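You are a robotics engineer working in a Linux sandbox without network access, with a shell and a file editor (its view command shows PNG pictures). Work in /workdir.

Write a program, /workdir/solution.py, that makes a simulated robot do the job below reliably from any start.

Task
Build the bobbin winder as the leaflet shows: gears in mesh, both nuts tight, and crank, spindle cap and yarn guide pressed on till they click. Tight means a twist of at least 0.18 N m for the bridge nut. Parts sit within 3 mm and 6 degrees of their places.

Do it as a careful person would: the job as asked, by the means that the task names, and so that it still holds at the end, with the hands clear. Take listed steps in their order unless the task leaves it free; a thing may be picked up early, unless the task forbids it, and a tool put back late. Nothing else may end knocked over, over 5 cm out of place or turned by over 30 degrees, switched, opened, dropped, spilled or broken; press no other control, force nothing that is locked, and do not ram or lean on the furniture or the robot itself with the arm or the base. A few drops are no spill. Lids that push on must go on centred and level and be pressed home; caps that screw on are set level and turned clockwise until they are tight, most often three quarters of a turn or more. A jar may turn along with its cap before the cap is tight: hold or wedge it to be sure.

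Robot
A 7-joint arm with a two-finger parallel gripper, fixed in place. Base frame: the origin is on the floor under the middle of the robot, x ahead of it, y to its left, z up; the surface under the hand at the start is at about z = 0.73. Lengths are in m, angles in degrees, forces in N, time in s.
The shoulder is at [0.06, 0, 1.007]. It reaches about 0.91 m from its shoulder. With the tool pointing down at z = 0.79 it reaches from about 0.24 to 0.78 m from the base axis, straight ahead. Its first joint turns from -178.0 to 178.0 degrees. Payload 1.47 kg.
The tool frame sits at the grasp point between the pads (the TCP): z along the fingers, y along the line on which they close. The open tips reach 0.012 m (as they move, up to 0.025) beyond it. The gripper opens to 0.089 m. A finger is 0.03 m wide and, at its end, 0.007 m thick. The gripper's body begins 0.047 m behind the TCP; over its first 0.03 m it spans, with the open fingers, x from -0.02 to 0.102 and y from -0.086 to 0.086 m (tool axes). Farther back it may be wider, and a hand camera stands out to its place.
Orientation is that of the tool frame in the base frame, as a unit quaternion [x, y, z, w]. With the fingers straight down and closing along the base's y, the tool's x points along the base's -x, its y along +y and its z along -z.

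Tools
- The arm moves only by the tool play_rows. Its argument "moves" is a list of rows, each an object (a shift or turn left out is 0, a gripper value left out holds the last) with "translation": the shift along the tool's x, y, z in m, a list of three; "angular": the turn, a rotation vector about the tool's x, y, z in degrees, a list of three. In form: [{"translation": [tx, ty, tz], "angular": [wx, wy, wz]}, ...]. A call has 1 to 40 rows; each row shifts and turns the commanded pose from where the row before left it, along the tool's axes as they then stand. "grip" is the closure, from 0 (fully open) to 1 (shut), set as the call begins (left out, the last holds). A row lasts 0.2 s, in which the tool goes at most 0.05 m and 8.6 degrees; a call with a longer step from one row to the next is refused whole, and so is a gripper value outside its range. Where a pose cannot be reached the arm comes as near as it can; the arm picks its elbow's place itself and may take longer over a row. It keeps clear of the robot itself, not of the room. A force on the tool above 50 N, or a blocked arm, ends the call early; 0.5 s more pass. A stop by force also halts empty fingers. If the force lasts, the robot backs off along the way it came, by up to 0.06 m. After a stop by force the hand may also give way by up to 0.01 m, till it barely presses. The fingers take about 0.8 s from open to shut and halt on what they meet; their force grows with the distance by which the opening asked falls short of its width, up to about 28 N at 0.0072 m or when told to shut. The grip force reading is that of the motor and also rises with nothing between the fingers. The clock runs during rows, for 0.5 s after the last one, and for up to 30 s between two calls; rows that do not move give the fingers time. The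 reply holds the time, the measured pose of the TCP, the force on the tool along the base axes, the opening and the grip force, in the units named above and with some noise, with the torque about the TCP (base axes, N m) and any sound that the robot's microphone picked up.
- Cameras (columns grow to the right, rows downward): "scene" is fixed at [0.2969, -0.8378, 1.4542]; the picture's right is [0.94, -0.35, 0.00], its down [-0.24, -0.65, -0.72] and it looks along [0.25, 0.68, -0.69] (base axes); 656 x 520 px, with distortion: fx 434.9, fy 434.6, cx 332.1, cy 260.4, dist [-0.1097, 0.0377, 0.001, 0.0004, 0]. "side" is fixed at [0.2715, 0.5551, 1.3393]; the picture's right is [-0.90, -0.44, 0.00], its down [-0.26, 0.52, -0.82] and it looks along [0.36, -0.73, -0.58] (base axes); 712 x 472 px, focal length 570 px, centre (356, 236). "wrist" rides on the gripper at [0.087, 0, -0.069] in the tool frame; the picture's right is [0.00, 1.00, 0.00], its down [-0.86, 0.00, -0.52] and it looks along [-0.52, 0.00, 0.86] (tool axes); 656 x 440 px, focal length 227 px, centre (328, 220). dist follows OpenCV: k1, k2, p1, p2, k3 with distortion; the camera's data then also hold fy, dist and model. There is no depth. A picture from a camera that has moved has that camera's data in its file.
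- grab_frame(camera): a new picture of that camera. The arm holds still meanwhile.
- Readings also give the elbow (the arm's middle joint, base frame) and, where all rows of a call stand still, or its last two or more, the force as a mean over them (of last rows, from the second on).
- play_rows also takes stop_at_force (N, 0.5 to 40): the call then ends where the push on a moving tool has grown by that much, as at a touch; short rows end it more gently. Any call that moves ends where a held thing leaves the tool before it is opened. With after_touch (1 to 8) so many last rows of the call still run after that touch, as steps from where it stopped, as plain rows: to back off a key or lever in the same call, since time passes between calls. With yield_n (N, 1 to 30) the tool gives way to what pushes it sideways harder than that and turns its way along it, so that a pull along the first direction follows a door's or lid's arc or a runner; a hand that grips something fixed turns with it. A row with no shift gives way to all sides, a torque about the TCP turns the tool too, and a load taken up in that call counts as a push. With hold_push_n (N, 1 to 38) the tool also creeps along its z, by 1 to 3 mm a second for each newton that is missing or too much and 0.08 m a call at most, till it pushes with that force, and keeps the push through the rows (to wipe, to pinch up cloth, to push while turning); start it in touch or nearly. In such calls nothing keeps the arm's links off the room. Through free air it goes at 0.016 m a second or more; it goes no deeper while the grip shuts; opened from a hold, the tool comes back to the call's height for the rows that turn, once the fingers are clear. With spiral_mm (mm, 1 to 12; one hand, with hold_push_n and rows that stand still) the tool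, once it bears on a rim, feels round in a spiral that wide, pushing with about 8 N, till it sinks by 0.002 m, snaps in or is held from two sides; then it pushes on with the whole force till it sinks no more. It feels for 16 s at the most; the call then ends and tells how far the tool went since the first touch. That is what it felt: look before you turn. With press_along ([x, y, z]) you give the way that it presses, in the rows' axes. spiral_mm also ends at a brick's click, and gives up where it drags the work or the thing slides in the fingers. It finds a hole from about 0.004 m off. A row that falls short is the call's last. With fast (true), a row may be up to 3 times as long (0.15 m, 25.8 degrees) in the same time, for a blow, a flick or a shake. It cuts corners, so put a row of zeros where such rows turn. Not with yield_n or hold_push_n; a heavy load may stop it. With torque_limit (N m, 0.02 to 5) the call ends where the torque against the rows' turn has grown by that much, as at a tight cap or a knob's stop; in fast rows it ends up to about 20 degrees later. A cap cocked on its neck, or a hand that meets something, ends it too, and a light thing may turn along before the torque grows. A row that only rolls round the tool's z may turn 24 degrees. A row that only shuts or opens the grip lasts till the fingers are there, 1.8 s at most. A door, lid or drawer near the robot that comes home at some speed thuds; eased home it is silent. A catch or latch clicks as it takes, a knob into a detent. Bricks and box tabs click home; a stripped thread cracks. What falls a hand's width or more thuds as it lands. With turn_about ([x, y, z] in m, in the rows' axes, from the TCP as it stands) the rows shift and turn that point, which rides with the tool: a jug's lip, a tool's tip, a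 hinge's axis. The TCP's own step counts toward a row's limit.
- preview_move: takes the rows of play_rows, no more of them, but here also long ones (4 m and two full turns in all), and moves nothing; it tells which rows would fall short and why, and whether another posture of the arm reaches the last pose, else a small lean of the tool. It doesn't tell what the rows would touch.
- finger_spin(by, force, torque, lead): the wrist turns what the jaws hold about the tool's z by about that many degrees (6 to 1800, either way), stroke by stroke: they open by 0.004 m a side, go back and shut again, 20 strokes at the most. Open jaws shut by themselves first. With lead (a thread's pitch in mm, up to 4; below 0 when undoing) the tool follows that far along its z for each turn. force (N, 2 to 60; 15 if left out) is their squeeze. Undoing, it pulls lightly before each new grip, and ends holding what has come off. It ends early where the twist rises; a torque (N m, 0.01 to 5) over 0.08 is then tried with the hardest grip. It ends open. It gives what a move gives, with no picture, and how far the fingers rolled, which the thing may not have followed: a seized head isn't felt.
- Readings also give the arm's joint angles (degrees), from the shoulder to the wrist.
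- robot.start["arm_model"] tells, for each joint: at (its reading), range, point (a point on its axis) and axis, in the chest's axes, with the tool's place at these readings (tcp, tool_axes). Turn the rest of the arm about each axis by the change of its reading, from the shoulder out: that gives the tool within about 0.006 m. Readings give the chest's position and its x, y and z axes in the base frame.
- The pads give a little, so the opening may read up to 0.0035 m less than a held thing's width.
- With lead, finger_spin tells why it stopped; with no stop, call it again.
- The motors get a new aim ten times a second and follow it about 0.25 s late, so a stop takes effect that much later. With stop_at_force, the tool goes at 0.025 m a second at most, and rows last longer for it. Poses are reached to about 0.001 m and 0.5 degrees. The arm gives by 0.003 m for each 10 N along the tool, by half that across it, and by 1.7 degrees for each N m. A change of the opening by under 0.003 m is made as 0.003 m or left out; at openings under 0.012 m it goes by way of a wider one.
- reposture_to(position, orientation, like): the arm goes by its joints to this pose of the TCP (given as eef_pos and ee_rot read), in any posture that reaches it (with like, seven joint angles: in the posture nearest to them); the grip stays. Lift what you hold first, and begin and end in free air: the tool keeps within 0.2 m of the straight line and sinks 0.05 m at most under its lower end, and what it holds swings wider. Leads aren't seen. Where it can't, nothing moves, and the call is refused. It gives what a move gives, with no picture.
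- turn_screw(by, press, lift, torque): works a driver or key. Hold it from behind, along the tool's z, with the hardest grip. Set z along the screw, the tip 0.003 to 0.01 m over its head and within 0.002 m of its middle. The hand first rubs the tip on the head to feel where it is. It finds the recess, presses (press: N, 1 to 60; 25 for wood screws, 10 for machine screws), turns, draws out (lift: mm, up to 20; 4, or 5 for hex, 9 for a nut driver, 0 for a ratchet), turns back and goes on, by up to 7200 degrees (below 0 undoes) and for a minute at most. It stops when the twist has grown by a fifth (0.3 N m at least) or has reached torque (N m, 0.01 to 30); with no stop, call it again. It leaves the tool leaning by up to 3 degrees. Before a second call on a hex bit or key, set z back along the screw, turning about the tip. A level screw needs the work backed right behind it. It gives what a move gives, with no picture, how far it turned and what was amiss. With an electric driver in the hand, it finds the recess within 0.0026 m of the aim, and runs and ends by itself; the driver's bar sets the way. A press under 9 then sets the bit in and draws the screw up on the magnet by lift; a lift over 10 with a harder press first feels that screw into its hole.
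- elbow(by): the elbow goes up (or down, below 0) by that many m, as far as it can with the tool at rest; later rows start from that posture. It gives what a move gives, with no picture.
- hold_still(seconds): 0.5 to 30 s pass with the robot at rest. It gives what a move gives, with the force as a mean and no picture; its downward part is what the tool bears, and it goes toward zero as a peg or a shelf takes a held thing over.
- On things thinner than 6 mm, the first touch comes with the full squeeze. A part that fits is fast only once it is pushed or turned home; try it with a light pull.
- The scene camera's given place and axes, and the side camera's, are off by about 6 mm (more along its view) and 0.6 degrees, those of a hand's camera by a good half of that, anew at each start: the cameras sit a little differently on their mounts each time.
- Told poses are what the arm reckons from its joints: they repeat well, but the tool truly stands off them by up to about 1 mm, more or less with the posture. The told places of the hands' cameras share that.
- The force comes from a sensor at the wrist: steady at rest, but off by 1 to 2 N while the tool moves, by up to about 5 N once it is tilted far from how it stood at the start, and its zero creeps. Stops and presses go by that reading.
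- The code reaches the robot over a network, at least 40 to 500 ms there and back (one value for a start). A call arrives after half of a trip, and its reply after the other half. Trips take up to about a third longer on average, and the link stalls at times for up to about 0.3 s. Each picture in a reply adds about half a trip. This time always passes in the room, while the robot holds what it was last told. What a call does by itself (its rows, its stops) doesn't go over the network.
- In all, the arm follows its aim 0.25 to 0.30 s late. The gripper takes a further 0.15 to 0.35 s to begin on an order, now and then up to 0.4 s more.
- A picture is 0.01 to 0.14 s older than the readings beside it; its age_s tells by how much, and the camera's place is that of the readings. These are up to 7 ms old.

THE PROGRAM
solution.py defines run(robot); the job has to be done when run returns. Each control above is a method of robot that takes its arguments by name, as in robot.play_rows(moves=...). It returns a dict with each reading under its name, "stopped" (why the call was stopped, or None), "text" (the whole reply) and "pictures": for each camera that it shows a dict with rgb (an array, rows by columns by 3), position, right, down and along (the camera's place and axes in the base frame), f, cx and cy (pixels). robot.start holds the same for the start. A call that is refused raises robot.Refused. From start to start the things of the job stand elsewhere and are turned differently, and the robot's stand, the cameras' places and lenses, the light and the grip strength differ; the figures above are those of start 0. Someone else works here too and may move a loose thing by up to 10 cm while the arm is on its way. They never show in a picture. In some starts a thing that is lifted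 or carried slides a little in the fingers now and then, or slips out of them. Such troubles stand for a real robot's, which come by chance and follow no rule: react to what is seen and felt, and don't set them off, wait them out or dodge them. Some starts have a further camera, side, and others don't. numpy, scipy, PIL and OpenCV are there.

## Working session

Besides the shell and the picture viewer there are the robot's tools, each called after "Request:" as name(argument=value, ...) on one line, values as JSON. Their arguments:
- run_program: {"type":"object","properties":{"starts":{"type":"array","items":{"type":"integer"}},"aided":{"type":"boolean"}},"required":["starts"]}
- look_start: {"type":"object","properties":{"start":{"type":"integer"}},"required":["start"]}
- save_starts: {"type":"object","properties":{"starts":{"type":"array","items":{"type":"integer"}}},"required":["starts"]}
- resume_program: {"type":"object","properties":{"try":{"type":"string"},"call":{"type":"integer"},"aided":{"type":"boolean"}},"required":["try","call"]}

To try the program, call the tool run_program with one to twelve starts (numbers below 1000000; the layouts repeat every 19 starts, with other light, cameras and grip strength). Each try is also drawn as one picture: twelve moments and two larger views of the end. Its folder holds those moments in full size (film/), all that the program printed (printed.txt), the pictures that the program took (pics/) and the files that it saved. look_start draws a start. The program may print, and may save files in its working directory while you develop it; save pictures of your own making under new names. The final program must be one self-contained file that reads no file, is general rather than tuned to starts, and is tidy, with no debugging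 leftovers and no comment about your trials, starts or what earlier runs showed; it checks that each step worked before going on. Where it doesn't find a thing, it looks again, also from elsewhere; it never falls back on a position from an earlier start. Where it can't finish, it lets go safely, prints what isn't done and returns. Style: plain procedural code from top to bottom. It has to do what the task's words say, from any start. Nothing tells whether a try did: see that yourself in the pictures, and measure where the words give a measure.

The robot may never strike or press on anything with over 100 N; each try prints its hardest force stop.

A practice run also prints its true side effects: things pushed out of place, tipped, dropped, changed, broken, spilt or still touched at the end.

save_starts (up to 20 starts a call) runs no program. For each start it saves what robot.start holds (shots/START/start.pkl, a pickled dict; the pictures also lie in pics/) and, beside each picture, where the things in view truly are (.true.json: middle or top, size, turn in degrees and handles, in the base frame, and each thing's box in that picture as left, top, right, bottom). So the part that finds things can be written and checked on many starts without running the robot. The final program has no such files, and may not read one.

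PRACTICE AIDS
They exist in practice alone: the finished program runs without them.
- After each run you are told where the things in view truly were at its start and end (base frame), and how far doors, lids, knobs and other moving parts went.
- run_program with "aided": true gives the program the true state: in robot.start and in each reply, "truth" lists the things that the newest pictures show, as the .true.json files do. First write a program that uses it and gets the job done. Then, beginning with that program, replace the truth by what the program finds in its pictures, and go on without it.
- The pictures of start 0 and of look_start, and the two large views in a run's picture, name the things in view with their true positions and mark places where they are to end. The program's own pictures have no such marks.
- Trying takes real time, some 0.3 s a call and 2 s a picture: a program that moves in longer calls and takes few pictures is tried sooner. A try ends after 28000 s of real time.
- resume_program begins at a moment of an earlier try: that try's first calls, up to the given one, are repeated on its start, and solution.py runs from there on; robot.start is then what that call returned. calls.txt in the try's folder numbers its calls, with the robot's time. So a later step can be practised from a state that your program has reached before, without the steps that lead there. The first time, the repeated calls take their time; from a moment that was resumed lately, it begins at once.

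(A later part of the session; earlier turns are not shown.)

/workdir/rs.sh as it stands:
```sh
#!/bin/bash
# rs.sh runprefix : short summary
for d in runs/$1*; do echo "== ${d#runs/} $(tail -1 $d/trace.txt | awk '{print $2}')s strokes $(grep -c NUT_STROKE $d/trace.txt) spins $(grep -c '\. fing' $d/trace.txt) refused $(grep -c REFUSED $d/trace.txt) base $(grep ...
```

Request:
run_program(starts=[25,26,27,28,29,30,31,32,33,34,35,36], aided=true)

```text
start 25: the program ran to its end; ended at 664 s after 344 calls; force stops 0; side effects: none; picture: runs/024_start25/film.png
truly, at the start (base frame, m): spindle gear middle [0.472, 0.347, 0.8], turned -23.0 degrees; double gear middle [0.707, 0.549, 0.748], turned -97.0 degrees; large gear middle [0.424, 0.154, 0.768], turned -79.0 degrees; spacer middle [0.562, 0.455, 0.749], turned -145.0 degrees; spacer middle [0.632, 0.401, 0.749], turned -156.0 degrees; bridge middle [0.69, 0.091, 0.735], turned -72.0 degrees; drive collar middle [0.629, -0.343, 0.736], turned -95.0 degrees; wooden bobbin middle [0.561, -0.135, 0.763], turned 37.0 degrees; tension disc middle [0.549, -0.275, 0.734], turned -83.0 degrees; tension weight middle [0.625, -0.141, 0.739], turned -59.0 degrees; bridge nut middle [0.699, -0.357, 0.736], turned 75.0 degrees; bridge nut middle [0.394, -0.166, 0.736], turned -174.0 degrees; crank middle [0.466, -0.136, 0.741], turned 89.0 degrees; spindle cap middle [0.663, -0.279, 0.739], turned -135.0 degrees; yarn guide middle [0.742, -0.117, 0.738], turned -19.0 degrees
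truly, at the end (base frame, m): spindle gear middle [0.472, 0.347, 0.8], turned -23.0 degrees; double gear middle [0.768, 0.561, 0.748], turned -100.0 degrees; large gear middle [0.424, 0.154, 0.768], turned -79.0 degrees; spacer middle [0.562, 0.455, 0.749], turned -145.0 degrees; spacer middle [0.632, 0.401, 0.749], turned -156.0 degrees; bridge middle [0.69, 0.091, 0.735], turned -72.0 degrees; drive collar middle [0.629, -0.343, 0.736], turned -95.0 degrees; wooden bobbin middle [0.561, -0.135, 0.763], turned 37.0 degrees; tension disc middle [0.549, -0.275, 0.734], turned -83.0 degrees; tension weight middle [0.625, -0.141, 0.739], turned -59.0 degrees; bridge nut middle [0.699, -0.357, 0.736], turned 75.0 degrees; bridge nut middle [0.394, -0.166, 0.736], turned -174.0 degrees; crank middle [0.466, -0.136, 0.741], turned 89.0 degrees; spindle cap middle [0.663, -0.279, 0.739], turned -135.0 degrees; yarn guide middle [0.742, -0.117, 0.738], turned -19.0 degrees; spool spindle middle [0.683, 0.64, 0.786], turned -90.0 degrees
truly, parts that move: light switch rocker turns from -7 (shut) to 7 (open) degrees: 7 at the start, 7 to 7 on the way, 7 at the end
[103] Beginning again: something is no longer where it was.
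[150] Beginning again: the double gear can't be reached.
[211] Beginning again: the double gear can't be reached.
[274] Beginning again: the double gear can't be reached.
[334] Beginning again: the double gear can't be reached.
[394] Beginning again: the double gear can't be reached.
[453] Beginning again: the double gear can't be reached.
[514] Beginning again: the double gear can't be reached.
[576] Beginning again: the double gear can't be reached.
[636] Beginning again: the double gear can't be reached.
[664] Not done: double gear, spindle gear, large gear, spacer, spacer, bridge, nut, nut, crank, drive collar, bobbin, spindle cap, tension disc, yarn guide, tension weight.

start 26: the program did not end by itself; ended at 55 s after 40 calls; force stops 0; side effects: none; picture: runs/024_start26/film.png
truly, at the start (base frame, m): spindle gear middle [0.787, 0.47, 0.8], turned 137.0 degrees; double gear middle [0.64, 0.337, 0.748], turned 9.0 degrees; large gear middle [0.431, 0.323, 0.768], turned -98.0 degrees; spacer middle [0.561, 0.401, 0.749], turned -4.0 degrees; spacer middle [0.705, 0.24, 0.749], turned -167.0 degrees; bridge middle [0.673, 0.046, 0.735], turned -87.0 degrees; drive collar middle [0.636, -0.178, 0.736], turned 50.0 degrees; wooden bobbin middle [0.645, -0.3, 0.763], turned -23.0 degrees; tension disc middle [0.413, -0.174, 0.734], turned -2.0 degrees; tension weight middle [0.718, -0.41, 0.739], turned 152.0 degrees; bridge nut middle [0.724, -0.115, 0.736], turned -68.0 degrees; bridge nut middle [0.523, -0.316, 0.736], turned 23.0 degrees; crank middle [0.539, -0.147, 0.741], turned -30.0 degrees; spindle cap middle [0.416, -0.027, 0.739], turned 96.0 degrees; yarn guide middle [0.592, -0.235, 0.738], turned -73.0 degrees
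truly, at the end (base frame, m): spindle gear middle [0.787, 0.47, 0.8], turned 137.0 degrees; double gear middle [0.64, 0.337, 0.748], turned 9.0 degrees; large gear middle [0.431, 0.323, 0.768], turned -98.0 degrees; spacer middle [0.561, 0.401, 0.749], turned -4.0 degrees; spacer middle [0.705, 0.24, 0.749], turned -167.0 degrees; bridge middle [0.673, 0.046, 0.735], turned -87.0 degrees; drive collar middle [0.636, -0.178, 0.736], turned 50.0 degrees; wooden bobbin middle [0.645, -0.3, 0.763], turned -23.0 degrees; tension disc middle [0.413, -0.174, 0.734], turned -2.0 degrees; tension weight middle [0.718, -0.41, 0.739], turned 152.0 degrees; bridge nut middle [0.724, -0.115, 0.736], turned -68.0 degrees; bridge nut middle [0.523, -0.316, 0.736], turned 23.0 degrees; crank middle [0.539, -0.147, 0.741], turned -30.0 degrees; spindle cap middle [0.416, -0.027, 0.739], turned 96.0 degrees; yarn guide middle [0.592, -0.235, 0.738], turned -73.0 degrees; winder base middle [0.563, 0.06, 0.766], turned -90.0 degrees

start 27: the program ran to its end; ended at 1561 s after 709 calls; force stops 0; side effects: none; picture: runs/024_start27/film.png
truly, at the start (base frame, m): spindle gear middle [0.474, 0.406, 0.8], turned 82.0 degrees; double gear middle [0.362, 0.128, 0.748], turned -32.0 degrees; large gear middle [0.593, 0.293, 0.768], turned -85.0 degrees; spacer middle [0.701, 0.271, 0.749], turned -157.0 degrees; spacer middle [0.676, 0.432, 0.749], turned -76.0 degrees; bridge middle [0.7, 0.045, 0.735], turned -98.0 degrees; drive collar middle [0.463, -0.359, 0.736], turned 3.0 degrees; wooden bobbin middle [0.405, 0.01, 0.763], turned 5.0 degrees; tension disc middle [0.751, -0.342, 0.734], turned -97.0 degrees; tension weight middle [0.382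, -0.439, 0.739], turned 13.0 degrees; bridge nut middle [0.713, -0.242, 0.736], turned 107.0 degrees; bridge nut middle [0.337, -0.381, 0.736], turned -68.0 degrees; crank middle [0.683, -0.442, 0.741], turned 34.0 degrees; spindle cap middle [0.615, -0.464, 0.739], turned -49.0 degrees; yarn guide middle [0.591, -0.315, 0.738], turned -101.0 degrees
truly, at the end (base frame, m): spindle gear middle [0.562, -0.031, 0.81], turned 31.0 degrees; double gear middle [0.562, 0.022, 0.758], turned -78.0 degrees; large gear middle [0.562, 0.082, 0.778], turned -104.0 degrees; spacer middle [0.562, 0.144, 0.759], turned -97.0 degrees; spacer middle [0.563, -0.072, 0.759], turned -76.0 degrees; bridge middle [0.562, 0.037, 0.783], turned -90.0 degrees; drive collar middle [0.562, -0.031, 0.798], turned 93.0 degrees; wooden bobbin middle [0.562, -0.031, 0.837], turned 6.0 degrees; tension disc middle [0.535, -0.121, 0.774], turned -97.0 degrees; tension weight middle [0.535, -0.121, 0.788], turned 58.0 degrees; bridge nut middle [0.562, 0.145, 0.794], turned 156.0 degrees; bridge nut middle [0.563, -0.072, 0.794], turned -63.0 degrees; crank middle [0.563, 0.062, 0.826], turned -89.0 degrees; spindle cap middle [0.562, -0.031, 0.88], turned -4.0 degrees; yarn guide middle [0.591, -0.12, 0.775], turned -47.0 degrees; winder base middle [0.562, 0.01, 0.766], turned -90.0 degrees
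[1560] The bobbin winder is built.

start 28: the program ran to its end; ended at 1541 s after 687 calls; force stops 0; side effects: none; picture: runs/024_start28/film.png
truly, at the start (base frame, m): spindle gear middle [0.831, 0.373, 0.8], turned -68.0 degrees; double gear middle [0.383, 0.086, 0.748], turned 54.0 degrees; large gear middle [0.646, 0.367, 0.769], turned -178.0 degrees; spacer middle [0.526, 0.229, 0.749], turned -59.0 degrees; spacer middle [0.442, 0.364, 0.749], turned 157.0 degrees; bridge middle [0.673, -0.001, 0.735], turned 82.0 degrees; drive collar middle [0.439, -0.029, 0.736], turned -106.0 degrees; wooden bobbin middle [0.407, -0.169, 0.763], turned 33.0 degrees; tension disc middle [0.708, -0.292, 0.734], turned -6.0 degrees; tension weight middle [0.556, -0.366, 0.739], turned -60.0 degrees; bridge nut middle [0.477, -0.088, 0.736], turned 94.0 degrees; bridge nut middle [0.513, -0.423, 0.736], turned -135.0 degrees; crank middle [0.689, -0.357, 0.741], turned -169.0 degrees; spindle cap middle [0.546, -0.221, 0.739], turned 136.0 degrees; yarn guide middle [0.537, -0.311, 0.738], turned -108.0 degrees; locking pin middle [0.496, 0.503, 0.758], turned -90.0 degrees
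truly, at the end (base frame, m): spindle gear middle [0.563, -0.03, 0.81], turned -92.0 degrees; double gear middle [0.563, 0.022, 0.758], turned 18.0 degrees; large gear middle [0.562, 0.082, 0.778], turned 165.0 degrees; spacer middle [0.563, 0.145, 0.759], turned 1.0 degrees; spacer middle [0.563, -0.071, 0.759], turned 172.0 degrees; bridge middle [0.563, 0.037, 0.783], turned -90.0 degrees; drive collar middle [0.563, -0.031, 0.798], turned -107.0 degrees; wooden bobbin middle [0.563, -0.03, 0.837], turned 63.0 degrees; tension disc middle [0.534, -0.12, 0.774], turned 54.0 degrees; tension weight middle [0.535, -0.12, 0.788], turned -45.0 degrees; bridge nut middle [0.562, 0.145, 0.794], turned 110.0 degrees; bridge nut middle [0.563, -0.072, 0.794], turned 140.0 degrees; crank middle [0.562, 0.062, 0.826], turned -91.0 degrees; spindle cap middle [0.563, -0.03, 0.88], turned 166.0 degrees; yarn guide middle [0.591, -0.12, 0.775], turned -64.0 degrees; winder base middle [0.562, 0.01, 0.766], turned -90.0 degrees
[1540] The bobbin winder is built.

start 29: the program ran to its end; ended at 1718 s after 797 calls; force stops 0; side effects: none; picture: runs/024_start29/film.png
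truly, at the start (base frame, m): spindle gear middle [0.521, 0.355, 0.8], turned 51.0 degrees; double gear middle [0.64, 0.394, 0.748], turned 167.0 degrees; large gear middle [0.496, 0.188, 0.768], turned 179.0 degrees; spacer middle [0.668, 0.254, 0.749], turned -87.0 degrees; spacer middle [0.69, -0.08, 0.749], turned -18.0 degrees; bridge middle [0.765, 0.003, 0.735], turned -94.0 degrees; drive collar middle [0.477, -0.154, 0.736], turned -64.0 degrees; wooden bobbin middle [0.749, -0.339, 0.763], turned -106.0 degrees; tension disc middle [0.404, -0.346, 0.734], turned -46.0 degrees; tension weight middle [0.426, -0.399, 0.739], turned 3.0 degrees; bridge nut middle [0.558, -0.38, 0.736], turned 46.0 degrees; bridge nut middle [0.531, -0.213, 0.736], turned -2.0 degrees; crank middle [0.608, -0.475, 0.741], turned -10.0 degrees; spindle cap middle [0.645, -0.286, 0.739], turned 137.0 degrees; yarn guide middle [0.58, -0.312, 0.738], turned 156.0 degrees; locking pin middle [0.546, 0.453, 0.758], turned -90.0 degrees
truly, at the end (base frame, m): spindle gear middle [0.613, -0.08, 0.81], turned -2.0 degrees; double gear middle [0.613, -0.028, 0.758], turned 125.0 degrees; large gear middle [0.613, 0.032, 0.778], turned 147.0 degrees; spacer middle [0.613, 0.096, 0.759], turned -27.0 degrees; spacer middle [0.613, -0.122, 0.759], turned 42.0 degrees; bridge middle [0.613, -0.013, 0.783], turned -90.0 degrees; drive collar middle [0.613, -0.08, 0.798], turned -66.0 degrees; wooden bobbin middle [0.613, -0.08, 0.837], turned -128.0 degrees; tension disc middle [0.584, -0.169, 0.774], turned 25.0 degrees; tension weight middle [0.584, -0.17, 0.788], turned 33.0 degrees; bridge nut middle [0.613, 0.095, 0.794], turned 19.0 degrees; bridge nut middle [0.613, -0.122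, 0.794], turned -88.0 degrees; crank middle [0.612, 0.012, 0.826], turned -91.0 degrees; spindle cap middle [0.613, -0.08, 0.88], turned 166.0 degrees; yarn guide middle [0.641, -0.17, 0.775], turned -117.0 degrees; winder base middle [0.613, -0.04, 0.766], turned -90.0 degrees
[603] Beginning again: the fingers didn't get hold of the nut.
[1161] Beginning again: the crank slipped out of the fingers.
[1717] The bobbin winder is built.

start 30: the program ran to its end; ended at 1578 s after 710 calls; force stops 0; side effects: none; picture: runs/024_start30/film.png
truly, at the start (base frame, m): spindle gear middle [0.568, 0.455, 0.8], turned -154.0 degrees; double gear middle [0.387, 0.224, 0.748], turned -62.0 degrees; large gear middle [0.761, 0.424, 0.768], turned 87.0 degrees; spacer middle [0.631, 0.402, 0.749], turned 120.0 degrees; spacer middle [0.669, 0.492, 0.749], turned 85.0 degrees; bridge middle [0.668, 0.141, 0.735], turned -96.0 degrees; drive collar middle [0.675, -0.034, 0.736], turned -130.0 degrees; wooden bobbin middle [0.532, -0.101, 0.763], turned -59.0 degrees; tension disc middle [0.671, -0.301, 0.734], turned -25.0 degrees; tension weight middle [0.527, -0.404, 0.739], turned 154.0 degrees; bridge nut middle [0.421, -0.085, 0.736], turned 108.0 degrees; bridge nut middle [0.483, -0.169, 0.736], turned -9.0 degrees; crank middle [0.428, 0.096, 0.741], turned 74.0 degrees; spindle cap middle [0.828, -0.217, 0.739], turned -104.0 degrees; yarn guide middle [0.685, -0.196, 0.738], turned -155.0 degrees; winder base middle [0.563, 0.11, 0.766], turned -90.0 degrees
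truly, at the end (base frame, m): spindle gear middle [0.563, 0.069, 0.81], turned 147.0 degrees; double gear middle [0.563, 0.122, 0.758], turned -103.0 degrees; large gear middle [0.563, 0.182, 0.778], turned 5.0 degrees; spacer middle [0.563, 0.246, 0.759], turned 180.0 degrees; spacer middle [0.563, 0.029, 0.759], turned 69.0 degrees; bridge middle [0.563, 0.137, 0.783], turned -91.0 degrees; drive collar middle [0.563, 0.07, 0.798], turned -147.0 degrees; wooden bobbin middle [0.563, 0.069, 0.837], turned -31.0 degrees; tension disc middle [0.535, -0.02, 0.774], turned 35.0 degrees; tension weight middle [0.534, -0.02, 0.788], turned -164.0 degrees; bridge nut middle [0.563, 0.245, 0.794], turned 169.0 degrees; bridge nut middle [0.562, 0.028, 0.794], turned 40.0 degrees; crank middle [0.562, 0.162, 0.826], turned -92.0 degrees; spindle cap middle [0.563, 0.069, 0.88], turned -104.0 degrees; yarn guide middle [0.59, -0.02, 0.775], turned -71.0 degrees; winder base middle [0.563, 0.11, 0.766], turned -90.0 degrees
[1577] The bobbin winder is built.

start 31: the program did not end by itself; ended at 52 s after 40 calls; force stops 0; side effects: none; picture: runs/024_start31/film.png
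truly, at the start (base frame, m): spindle gear middle [0.639, 0.303, 0.8], turned 89.0 degrees; double gear middle [0.711, 0.135, 0.748], turned 149.0 degrees; large gear middle [0.756, 0.317, 0.768], turned 123.0 degrees; spacer middle [0.606, 0.387, 0.749], turned 125.0 degrees; spacer middle [0.476, 0.285, 0.749], turned 59.0 degrees; bridge middle [0.743, -0.146, 0.735], turned -75.0 degrees; drive collar middle [0.593, -0.321, 0.736], turned -5.0 degrees; wooden bobbin middle [0.818, -0.356, 0.763], turned 121.0 degrees; tension disc middle [0.537, -0.343, 0.734], turned -143.0 degrees; tension weight middle [0.439, -0.354, 0.739], turned 113.0 degrees; bridge nut middle [0.528, -0.255, 0.736], turned 84.0 degrees; bridge nut middle [0.5, -0.154, 0.736], turned 85.0 degrees; crank middle [0.559, -0.53, 0.741], turned -86.0 degrees; spindle cap middle [0.589, -0.417, 0.739], turned 157.0 degrees; yarn guide middle [0.682, -0.351, 0.738], turned -133.0 degrees; winder base middle [0.613, -0.09, 0.766], turned -90.0 degrees
truly, at the end (base frame, m): spindle gear middle [0.639, 0.303, 0.8], turned 89.0 degrees; double gear middle [0.711, 0.135, 0.748], turned 149.0 degrees; large gear middle [0.756, 0.317, 0.768], turned 123.0 degrees; spacer middle [0.606, 0.387, 0.749], turned 125.0 degrees; spacer middle [0.476, 0.285, 0.749], turned 59.0 degrees; bridge middle [0.743, -0.146, 0.735], turned -75.0 degrees; drive collar middle [0.593, -0.321, 0.736], turned -5.0 degrees; wooden bobbin middle [0.818, -0.356, 0.763], turned 121.0 degrees; tension disc middle [0.537, -0.343, 0.734], turned -143.0 degrees; tension weight middle [0.439, -0.354, 0.739], turned 113.0 degrees; bridge nut middle [0.528, -0.255, 0.736], turned 84.0 degrees; bridge nut middle [0.5, -0.154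, 0.736], turned 85.0 degrees; crank middle [0.559, -0.53, 0.741], turned -86.0 degrees; spindle cap middle [0.589, -0.417, 0.739], turned 157.0 degrees; yarn guide middle [0.682, -0.351, 0.738], turned -133.0 degrees; winder base middle [0.613, -0.09, 0.766], turned -90.0 degrees

start 32: the program ran to its end; ended at 1835 s after 843 calls; force stops 0; side effects: none; picture: runs/024_start32/film.png
truly, at the start (base frame, m): spindle gear middle [0.741, 0.21, 0.8], turned -12.0 degrees; double gear middle [0.615, 0.243, 0.748], turned 46.0 degrees; large gear middle [0.371, 0.106, 0.768], turned -147.0 degrees; spacer middle [0.6, 0.397, 0.749], turned -13.0 degrees; spacer middle [0.651, 0.381, 0.749], turned -144.0 degrees; bridge middle [0.669, 0.048, 0.735], turned -90.0 degrees; drive collar middle [0.457, 0.008, 0.736], turned 14.0 degrees; wooden bobbin middle [0.618, -0.228, 0.763], turned -20.0 degrees; tension disc middle [0.822, -0.305, 0.734], turned 128.0 degrees; tension weight middle [0.372, -0.325, 0.739], turned 98.0 degrees; bridge nut middle [0.591, -0.444, 0.736], turned -108.0 degrees; bridge nut middle [0.551, -0.293, 0.736], turned 81.0 degrees; crank middle [0.54, -0.374, 0.741], turned 164.0 degrees; spindle cap middle [0.399, -0.218, 0.739], turned 104.0 degrees; yarn guide middle [0.381, -0.02, 0.738], turned 167.0 degrees
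truly, at the end (base frame, m): spindle gear middle [0.563, -0.03, 0.81], turned -51.0 degrees; double gear middle [0.562, 0.022, 0.758], turned -8.0 degrees; large gear middle [0.563, 0.082, 0.778], turned -157.0 degrees; spacer middle [0.563, -0.072, 0.759], turned 17.0 degrees; spacer middle [0.563, 0.145, 0.759], turned -38.0 degrees; bridge middle [0.563, 0.037, 0.783], turned -90.0 degrees; drive collar middle [0.563, -0.031, 0.798], turned 74.0 degrees; wooden bobbin middle [0.563, -0.03, 0.837], turned -6.0 degrees; tension disc middle [0.535, -0.12, 0.774], turned 112.0 degrees; tension weight middle [0.534, -0.12, 0.788], turned 130.0 degrees; bridge nut middle [0.563, 0.145, 0.794], turned -105.0 degrees; bridge nut middle [0.563, -0.072, 0.794], turned 26.0 degrees; crank middle [0.563, 0.062, 0.826], turned -89.0 degrees; spindle cap middle [0.563, -0.03, 0.88], turned 141.0 degrees; yarn guide middle [0.591, -0.12, 0.775], turned 41.0 degrees; winder base middle [0.563, 0.01, 0.766], turned -90.0 degrees
[399] Beginning again: the bridge doesn't go home.
[578] Beginning again: the nut slipped out of the fingers.
[1581] Beginning again: something is no longer where it was.
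[1835] The bobbin winder is built.

start 33: the program did not end by itself; ended at 57 s after 40 calls; force stops 0; side effects: none; picture: runs/024_start33/film.png
truly, at the start (base frame, m): spindle gear middle [0.446, 0.381, 0.8], turned 62.0 degrees; double gear middle [0.425, 0.467, 0.748], turned -176.0 degrees; large gear middle [0.41, 0.255, 0.768], turned 92.0 degrees; spacer middle [0.548, 0.491, 0.749], turned -163.0 degrees; spacer middle [0.58, 0.417, 0.749], turned -88.0 degrees; bridge middle [0.692, 0.243, 0.735], turned -108.0 degrees; drive collar middle [0.596, -0.065, 0.736], turned -32.0 degrees; wooden bobbin middle [0.74, -0.079, 0.763], turned 134.0 degrees; tension disc middle [0.454, 0.168, 0.734], turned 19.0 degrees; tension weight middle [0.757, -0.149, 0.739], turned 115.0 degrees; bridge nut middle [0.472, -0.087, 0.736], turned 108.0 degrees; bridge nut middle [0.483, -0.145, 0.736], turned -139.0 degrees; crank middle [0.847, -0.117, 0.741], turned 24.0 degrees; spindle cap middle [0.436, 0.063, 0.739], turned -162.0 degrees; yarn guide middle [0.543, -0.268, 0.738], turned -114.0 degrees; winder base middle [0.563, 0.21, 0.766], turned -90.0 degrees
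truly, at the end (base frame, m): spindle gear middle [0.446, 0.381, 0.8], turned 62.0 degrees; double gear middle [0.425, 0.467, 0.748], turned -176.0 degrees; large gear middle [0.41, 0.255, 0.768], turned 92.0 degrees; spacer middle [0.548, 0.491, 0.749], turned -163.0 degrees; spacer middle [0.58, 0.417, 0.749], turned -88.0 degrees; bridge middle [0.692, 0.243, 0.735], turned -108.0 degrees; drive collar middle [0.596, -0.065, 0.736], turned -32.0 degrees; wooden bobbin middle [0.74, -0.079, 0.763], turned 134.0 degrees; tension disc middle [0.454, 0.168, 0.734], turned 19.0 degrees; tension weight middle [0.757, -0.149, 0.739], turned 115.0 degrees; bridge nut middle [0.472, -0.087, 0.736], turned 108.0 degrees; bridge nut middle [0.483, -0.145, 0.736], turned -139.0 degrees; crank middle [0.847, -0.117, 0.741], turned 24.0 degrees; spindle cap middle [0.436, 0.063, 0.739], turned -162.0 degrees; yarn guide middle [0.543, -0.268, 0.738], turned -114.0 degrees; winder base middle [0.563, 0.21, 0.766], turned -90.0 degrees

start 34: the program ran to its end; ended at 1726 s after 712 calls; force stops 0; side effects: none; picture: runs/024_start34/film.png
truly, at the start (base frame, m): spindle gear middle [0.397, 0.434, 0.8], turned 141.0 degrees; double gear middle [0.781, 0.401, 0.748], turned -129.0 degrees; large gear middle [0.478, 0.23, 0.768], turned 71.0 degrees; spacer middle [0.591, 0.465, 0.749], turned 37.0 degrees; spacer middle [0.633, 0.307, 0.749], turned 2.0 degrees; bridge middle [0.749, 0.071, 0.735], turned -92.0 degrees; drive collar middle [0.54, -0.348, 0.736], turned 171.0 degrees; wooden bobbin middle [0.739, -0.328, 0.763], turned 5.0 degrees; tension disc middle [0.431, -0.016, 0.734], turned 152.0 degrees; tension weight middle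 [0.617, -0.283, 0.739], turned -90.0 degrees; bridge nut middle [0.644, -0.15, 0.736], turned -87.0 degrees; bridge nut middle [0.848, -0.149, 0.736], turned -38.0 degrees; crank middle [0.491, -0.263, 0.741], turned 122.0 degrees; spindle cap middle [0.519, -0.026, 0.739], turned 0.0 degrees; yarn guide middle [0.696, 0.02, 0.738], turned 30.0 degrees
truly, at the end (base frame, m): spindle gear middle [0.613, 0.02, 0.81], turned 89.0 degrees; double gear middle [0.613, 0.072, 0.758], turned -67.0 degrees; large gear middle [0.612, 0.132, 0.778], turned 54.0 degrees; spacer middle [0.613, -0.021, 0.759], turned 52.0 degrees; spacer middle [0.613, 0.196, 0.759], turned 63.0 degrees; bridge middle [0.613, 0.087, 0.783], turned -90.0 degrees; drive collar middle [0.613, 0.02, 0.798], turned -114.0 degrees; wooden bobbin middle [0.613, 0.02, 0.837], turned 35.0 degrees; tension disc middle [0.585, -0.07, 0.774], turned -178.0 degrees; tension weight middle [0.585, -0.07, 0.788], turned -75.0 degrees; bridge nut middle [0.612, 0.195, 0.794], turned -113.0 degrees; bridge nut middle [0.613, -0.022, 0.794], turned -136.0 degrees; crank middle [0.613, 0.112, 0.826], turned -89.0 degrees; spindle cap middle [0.613, 0.02, 0.88], turned 1.0 degrees; yarn guide middle [0.641, -0.07, 0.775], turned -63.0 degrees; winder base middle [0.613, 0.06, 0.766], turned -90.0 degrees
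[1725] The bobbin winder is built.

start 35: the program ran to its end; ended at 1825 s after 1038 calls; force stops 1, the hardest at 52 N; side effects: none; picture: runs/024_start35/film.png
truly, at the start (base frame, m): spindle gear middle [0.653, 0.303, 0.8], turned 1.0 degrees; double gear middle [0.623, 0.227, 0.748], turned -179.0 degrees; large gear middle [0.488, 0.289, 0.768], turned -16.0 degrees; spacer middle [0.718, 0.174, 0.749], turned -142.0 degrees; spacer middle [0.658, 0.357, 0.749], turned 24.0 degrees; bridge middle [0.652, -0.013, 0.735], turned -89.0 degrees; drive collar middle [0.509, -0.392, 0.736], turned -132.0 degrees; wooden bobbin middle [0.782, -0.445, 0.763], turned 104.0 degrees; tension disc middle [0.759, -0.262, 0.734], turned -157.0 degrees; tension weight middle [0.52, -0.302, 0.739], turned 74.0 degrees; bridge nut middle [0.648, -0.324, 0.736], turned 84.0 degrees; bridge nut middle [0.345, -0.394, 0.736], turned 65.0 degrees; crank middle [0.396, -0.153, 0.741], turned 130.0 degrees; spindle cap middle [0.495, -0.252, 0.739], turned 87.0 degrees; yarn guide middle [0.742, -0.065, 0.738], turned 132.0 degrees; winder base middle [0.563, 0.01, 0.766], turned -90.0 degrees
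truly, at the end (base frame, m): spindle gear middle [0.563, -0.03, 0.81], turned -36.0 degrees; double gear middle [0.563, 0.023, 0.758], turned 175.0 degrees; large gear middle [0.563, 0.083, 0.778], turned -27.0 degrees; spacer middle [0.564, 0.145, 0.759], turned 113.0 degrees; spacer middle [0.562, -0.072, 0.759], turned 53.0 degrees; bridge middle [0.564, 0.037, 0.783], turned -90.0 degrees; drive collar middle [0.563, -0.031, 0.798], turned -49.0 degrees; wooden bobbin middle [0.564, -0.03, 0.837], turned 150.0 degrees; tension disc middle [0.535, -0.12, 0.774], turned -113.0 degrees; tension weight middle [0.535, -0.119, 0.788], turned 102.0 degrees; bridge nut middle [0.563, 0.145, 0.794], turned 175.0 degrees; bridge nut middle [0.563, -0.072, 0.794], turned 38.0 degrees; crank middle [0.563, 0.063, 0.826], turned -89.0 degrees; spindle cap middle [0.563, -0.03, 0.88], turned 116.0 degrees; yarn guide middle [0.591, -0.12, 0.775], turned 92.0 degrees; winder base middle [0.563, 0.01, 0.766], turned -90.0 degrees
truly, parts that move: light switch rocker turns from -7 (shut) to 7 (open) degrees: 7 at the start, 7 to 7 on the way, 7 at the end
[98] Beginning again: something is no longer where it was.
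[1190] Beginning again: the bobbin doesn't go home.
[1255] Beginning again: something is no longer where it was.
[1308] One view is left out: the arm refused a move (it found no way there; nothing moved).
[1518] Beginning again: the yarn guide doesn't go home.
[1528] While getting clear: something lies where the yarn guide was to be set down.
[1538] While getting clear: something lies where the yarn guide was to be set down.
[1547] While getting clear: something lies where the yarn guide was to be set down.
[1614] Beginning again: the yarn guide isn't in sight.
[1638] Beginning again: something is no longer where it was.
[1824] The bobbin winder is built.

start 36: the program ran to its end; ended at 759 s after 455 calls; force stops 0; side effects: none; picture: runs/024_start36/film.png
truly, at the start (base frame, m): spindle gear middle [0.748, 0.38, 0.8], turned 7.0 degrees; double gear middle [0.644, 0.413, 0.748], turned 101.0 degrees; large gear middle [0.414, 0.11, 0.768], turned -79.0 degrees; spacer middle [0.511, 0.227, 0.749], turned 159.0 degrees; spacer middle [0.587, 0.302, 0.749], turned 84.0 degrees; bridge middle [0.668, 0.001, 0.735], turned -94.0 degrees; drive collar middle [0.423, -0.151, 0.736], turned -175.0 degrees; wooden bobbin middle [0.446, -0.029, 0.763], turned -172.0 degrees; tension disc middle [0.393, -0.266, 0.734], turned 53.0 degrees; tension weight middle [0.651, -0.28, 0.739], turned 64.0 degrees; bridge nut middle [0.707, -0.262, 0.736], turned -47.0 degrees; bridge nut middle [0.79, -0.33, 0.736], turned -70.0 degrees; crank middle [0.726, -0.195, 0.741], turned 95.0 degrees; spindle cap middle [0.599, -0.195, 0.739], turned 128.0 degrees; yarn guide middle [0.576, -0.274, 0.738], turned -20.0 degrees; winder base middle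 [0.563, 0.01, 0.766], turned -90.0 degrees
truly, at the end (base frame, m): spindle gear middle [0.563, -0.03, 0.81], turned -45.0 degrees; double gear middle [0.563, 0.022, 0.758], turned -146.0 degrees; large gear middle [0.563, 0.082, 0.778], turned -80.0 degrees; spacer middle [0.562, 0.145, 0.759], turned -142.0 degrees; spacer middle [0.562, -0.072, 0.759], turned 114.0 degrees; bridge middle [0.668, 0.001, 0.735], turned -94.0 degrees; drive collar middle [0.423, -0.151, 0.736], turned -175.0 degrees; wooden bobbin middle [0.446, -0.029, 0.763], turned -172.0 degrees; tension disc middle [0.393, -0.266, 0.734], turned 53.0 degrees; tension weight middle [0.651, -0.28, 0.739], turned 64.0 degrees; bridge nut middle [0.707, -0.262, 0.736], turned -47.0 degrees; bridge nut middle [0.79, -0.33, 0.736], turned -70.0 degrees; crank middle [0.726, -0.195, 0.741], turned 95.0 degrees; spindle cap middle [0.599, -0.195, 0.739], turned 128.0 degrees; yarn guide middle [0.576, -0.274, 0.738], turned -20.0 degrees; locking pin middle [0.496, 0.503, 0.758], turned -90.0 degrees
[374] Beginning again: the bridge stands a little elsewhere.
[392] Beginning again: the fingers didn't get hold of the bridge.
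[474] Beginning again: the fingers didn't get hold of the bridge.
[538] Beginning again: the bridge stands a little elsewhere.
[557] Beginning again: the fingers didn't get hold of the bridge.
[631] Beginning again: the bridge stands a little elsewhere.
[651] Beginning again: the fingers didn't get hold of the bridge.
[725] Beginning again: the bridge stands a little elsewhere.
[732] Beginning again: the bridge stands a little elsewhere.
[750] Beginning again: the fingers didn't get hold of the bridge.
[758] Not done: bridge, nut, nut, crank, drive collar, bobbin, spindle cap, tension disc, yarn guide, tension weight.
```

```bash
cd /workdir
./rs.sh 024_ | grep "=="; for s in 26 31 33; do ls runs/024_start$s; cat runs/024_start$s/printed.txt | tail -5; tail -4 runs/024_start$s/trace.txt | cut -c1-150; tail -2 runs/024_start$s/calls.txt; done; free -m; nproc
```

```text
== 024_start25 664.4s strokes 0 spins 0 refused 0 base 
== 024_start26 54.4s strokes 0 spins 0 refused 0 base 
== 024_start27 1560.7s strokes 45 spins 2 refused 1 base  [-0.4 -2.2 0. ] [-0.4 2.1 0. ] [-0.9 -0.6 0. ] [1. 0.9 0. ]
== 024_start28 1540.7s strokes 49 spins 4 refused 0 base  [ 0.1 -1.6 0. ] [-1.6 1.2 0. ]
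== 024_start29 1717.9s strokes 46 spins 3 refused 0 base  [1. 0.2 0. ] [-1.2 -0.2 0. ] [2. 0.5 0. ] [-1.6 -0.9 0. ] [-1.8 -0. 0. ]
== 024_start30 1577.5s strokes 47 spins 4 refused 0 base  [0.5 0.2 0. ] [ 0.7 -0.4 0. ] [-1.5 -0.1 0. ] [-0.7 -0.3 0. ] [-0.5 1.1 0. ]
== 024_start31 51.6s strokes 0 spins 0 refused 0 base 
== 024_start32 1835.0s strokes 45 spins 3 refused 0 base  [-0.3 -1.9 0. ] [0.3 1.7 0. ] [1.8 0.4 0. ] [-2. -0.1 0. ] [ 1.3 -0.2 0. ] [-1.6 0.2 0. ] [-0.6 -1. 0. ] [-0.9 0.8 0. ] [2.1 0.2 0. ]
== 024_start33 56.7s strokes 0 spins 0 refused 0 base 
== 024_start34 1725.5s strokes 48 spins 3 refused 1 base  [1.2 0.5 0. ] [-0.9 -0.4 0. ] [-1.1 -0.9 0. ]
== 024_start35 1824.6s strokes 48 spins 4 refused 3 base 
== 024_start36 758.7s strokes 0 spins 0 refused 1 base 
calls.txt
film
film.png
pics
printed.txt
solution.py
trace.txt
  37   50.3    LOOK -> (11, '') (1s)
  38   53.2    . repo 0 p [0.5692, 0.0383, 0.9198] F [-0.2, -0.2, -0.4] Tz 0.0 o 0.0887 g 0.1 q [5, 10, -1, 112, 0, 58, -92] 
  39   54.4    . play 3 p [0.568, 0.039, 0.9199] F [-0.2, -0.1, -0.4] Tz 0.0 o 0.0887 g 0.0 q [5, 10, -1, 112, 0, 57, -92] 
  40   54.4    LOOK -> (12, '') (1s)
39 54.4 s play_rows
40 54.5 s grab_frame
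calls.txt
film
film.png
pics
printed.txt
solution.py
trace.txt
  37   45.7    LOOK -> (11, '') (1s)
  38   50.0    . repo 0 p [0.6111, -0.1122, 0.92] F [0.2, 0.3, 0.5] Tz 0.0 o 0.0889 g 0.1 q [-10, 20, -2, 99, 0, 61, -92] 
  39   51.6    . play 3 p [0.6103, -0.1106, 0.9199] F [0.3, 0.4, 0.4] Tz -0.01 o 0.0889 g 0.0 q [-10, 20, -2, 99, 1, 61, -92] 
  40   51.6    LOOK -> (12, '') (2s)
39 51.6 s play_rows
40 52.1 s grab_frame
calls.txt
film
film.png
pics
printed.txt
solution.py
trace.txt
  37   52.4    LOOK -> (11, '') (1s)
  38   55.4    . repo 0 p [0.574, 0.1922, 0.9201] F [-0.1, 0.0, 0.5] Tz 0.01 o 0.0888 g 0.1 q [20, 17, 0, 102, 0, 60, -92] 
  39   56.7    . play 3 p [0.5738, 0.1924, 0.9201] F [-0.2, 0.0, 0.1] Tz 0.01 o 0.0888 g 0.0 q [21, 17, 0, 103, 0, 60, -92] 
  40   56.7    LOOK -> (12, '') (1s)
39 56.7 s play_rows
40 56.9 s grab_frame
               total        used        free      shared  buff/cache   available
Mem:            3984         293        3776          13          75        3690
Swap:              0           0           0
2
```

```bash
cd /workdir && ls && wc -l src/*.py && free -m
```

```text
__pycache__
build.sh
cal.pkl
dbg.py
dev.py
exp.py
g_base.pkl
g_base.py
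g_parts.py
geo.py
kin.py
lab.py
lib0.py
lib1.py
mover.py
pics
prog.py
rs.sh
runs
shots
solution.py
src
src_019
start0
t.py
t2.py
t3.py
t4.py
t5.py
t6.py
t7.py
tv.sh
v
vis.py
  308 src/1_shapes.py
  159 src/2_vision.py
  263 src/3_search.py
  249 src/4_motion.py
  278 src/5_plan.py
  465 src/6_job.py
 1722 total
               total        used        free      shared  buff/cache   available
Mem:            3984         294        3776          13          76        3690
Swap:              0           0           0
```

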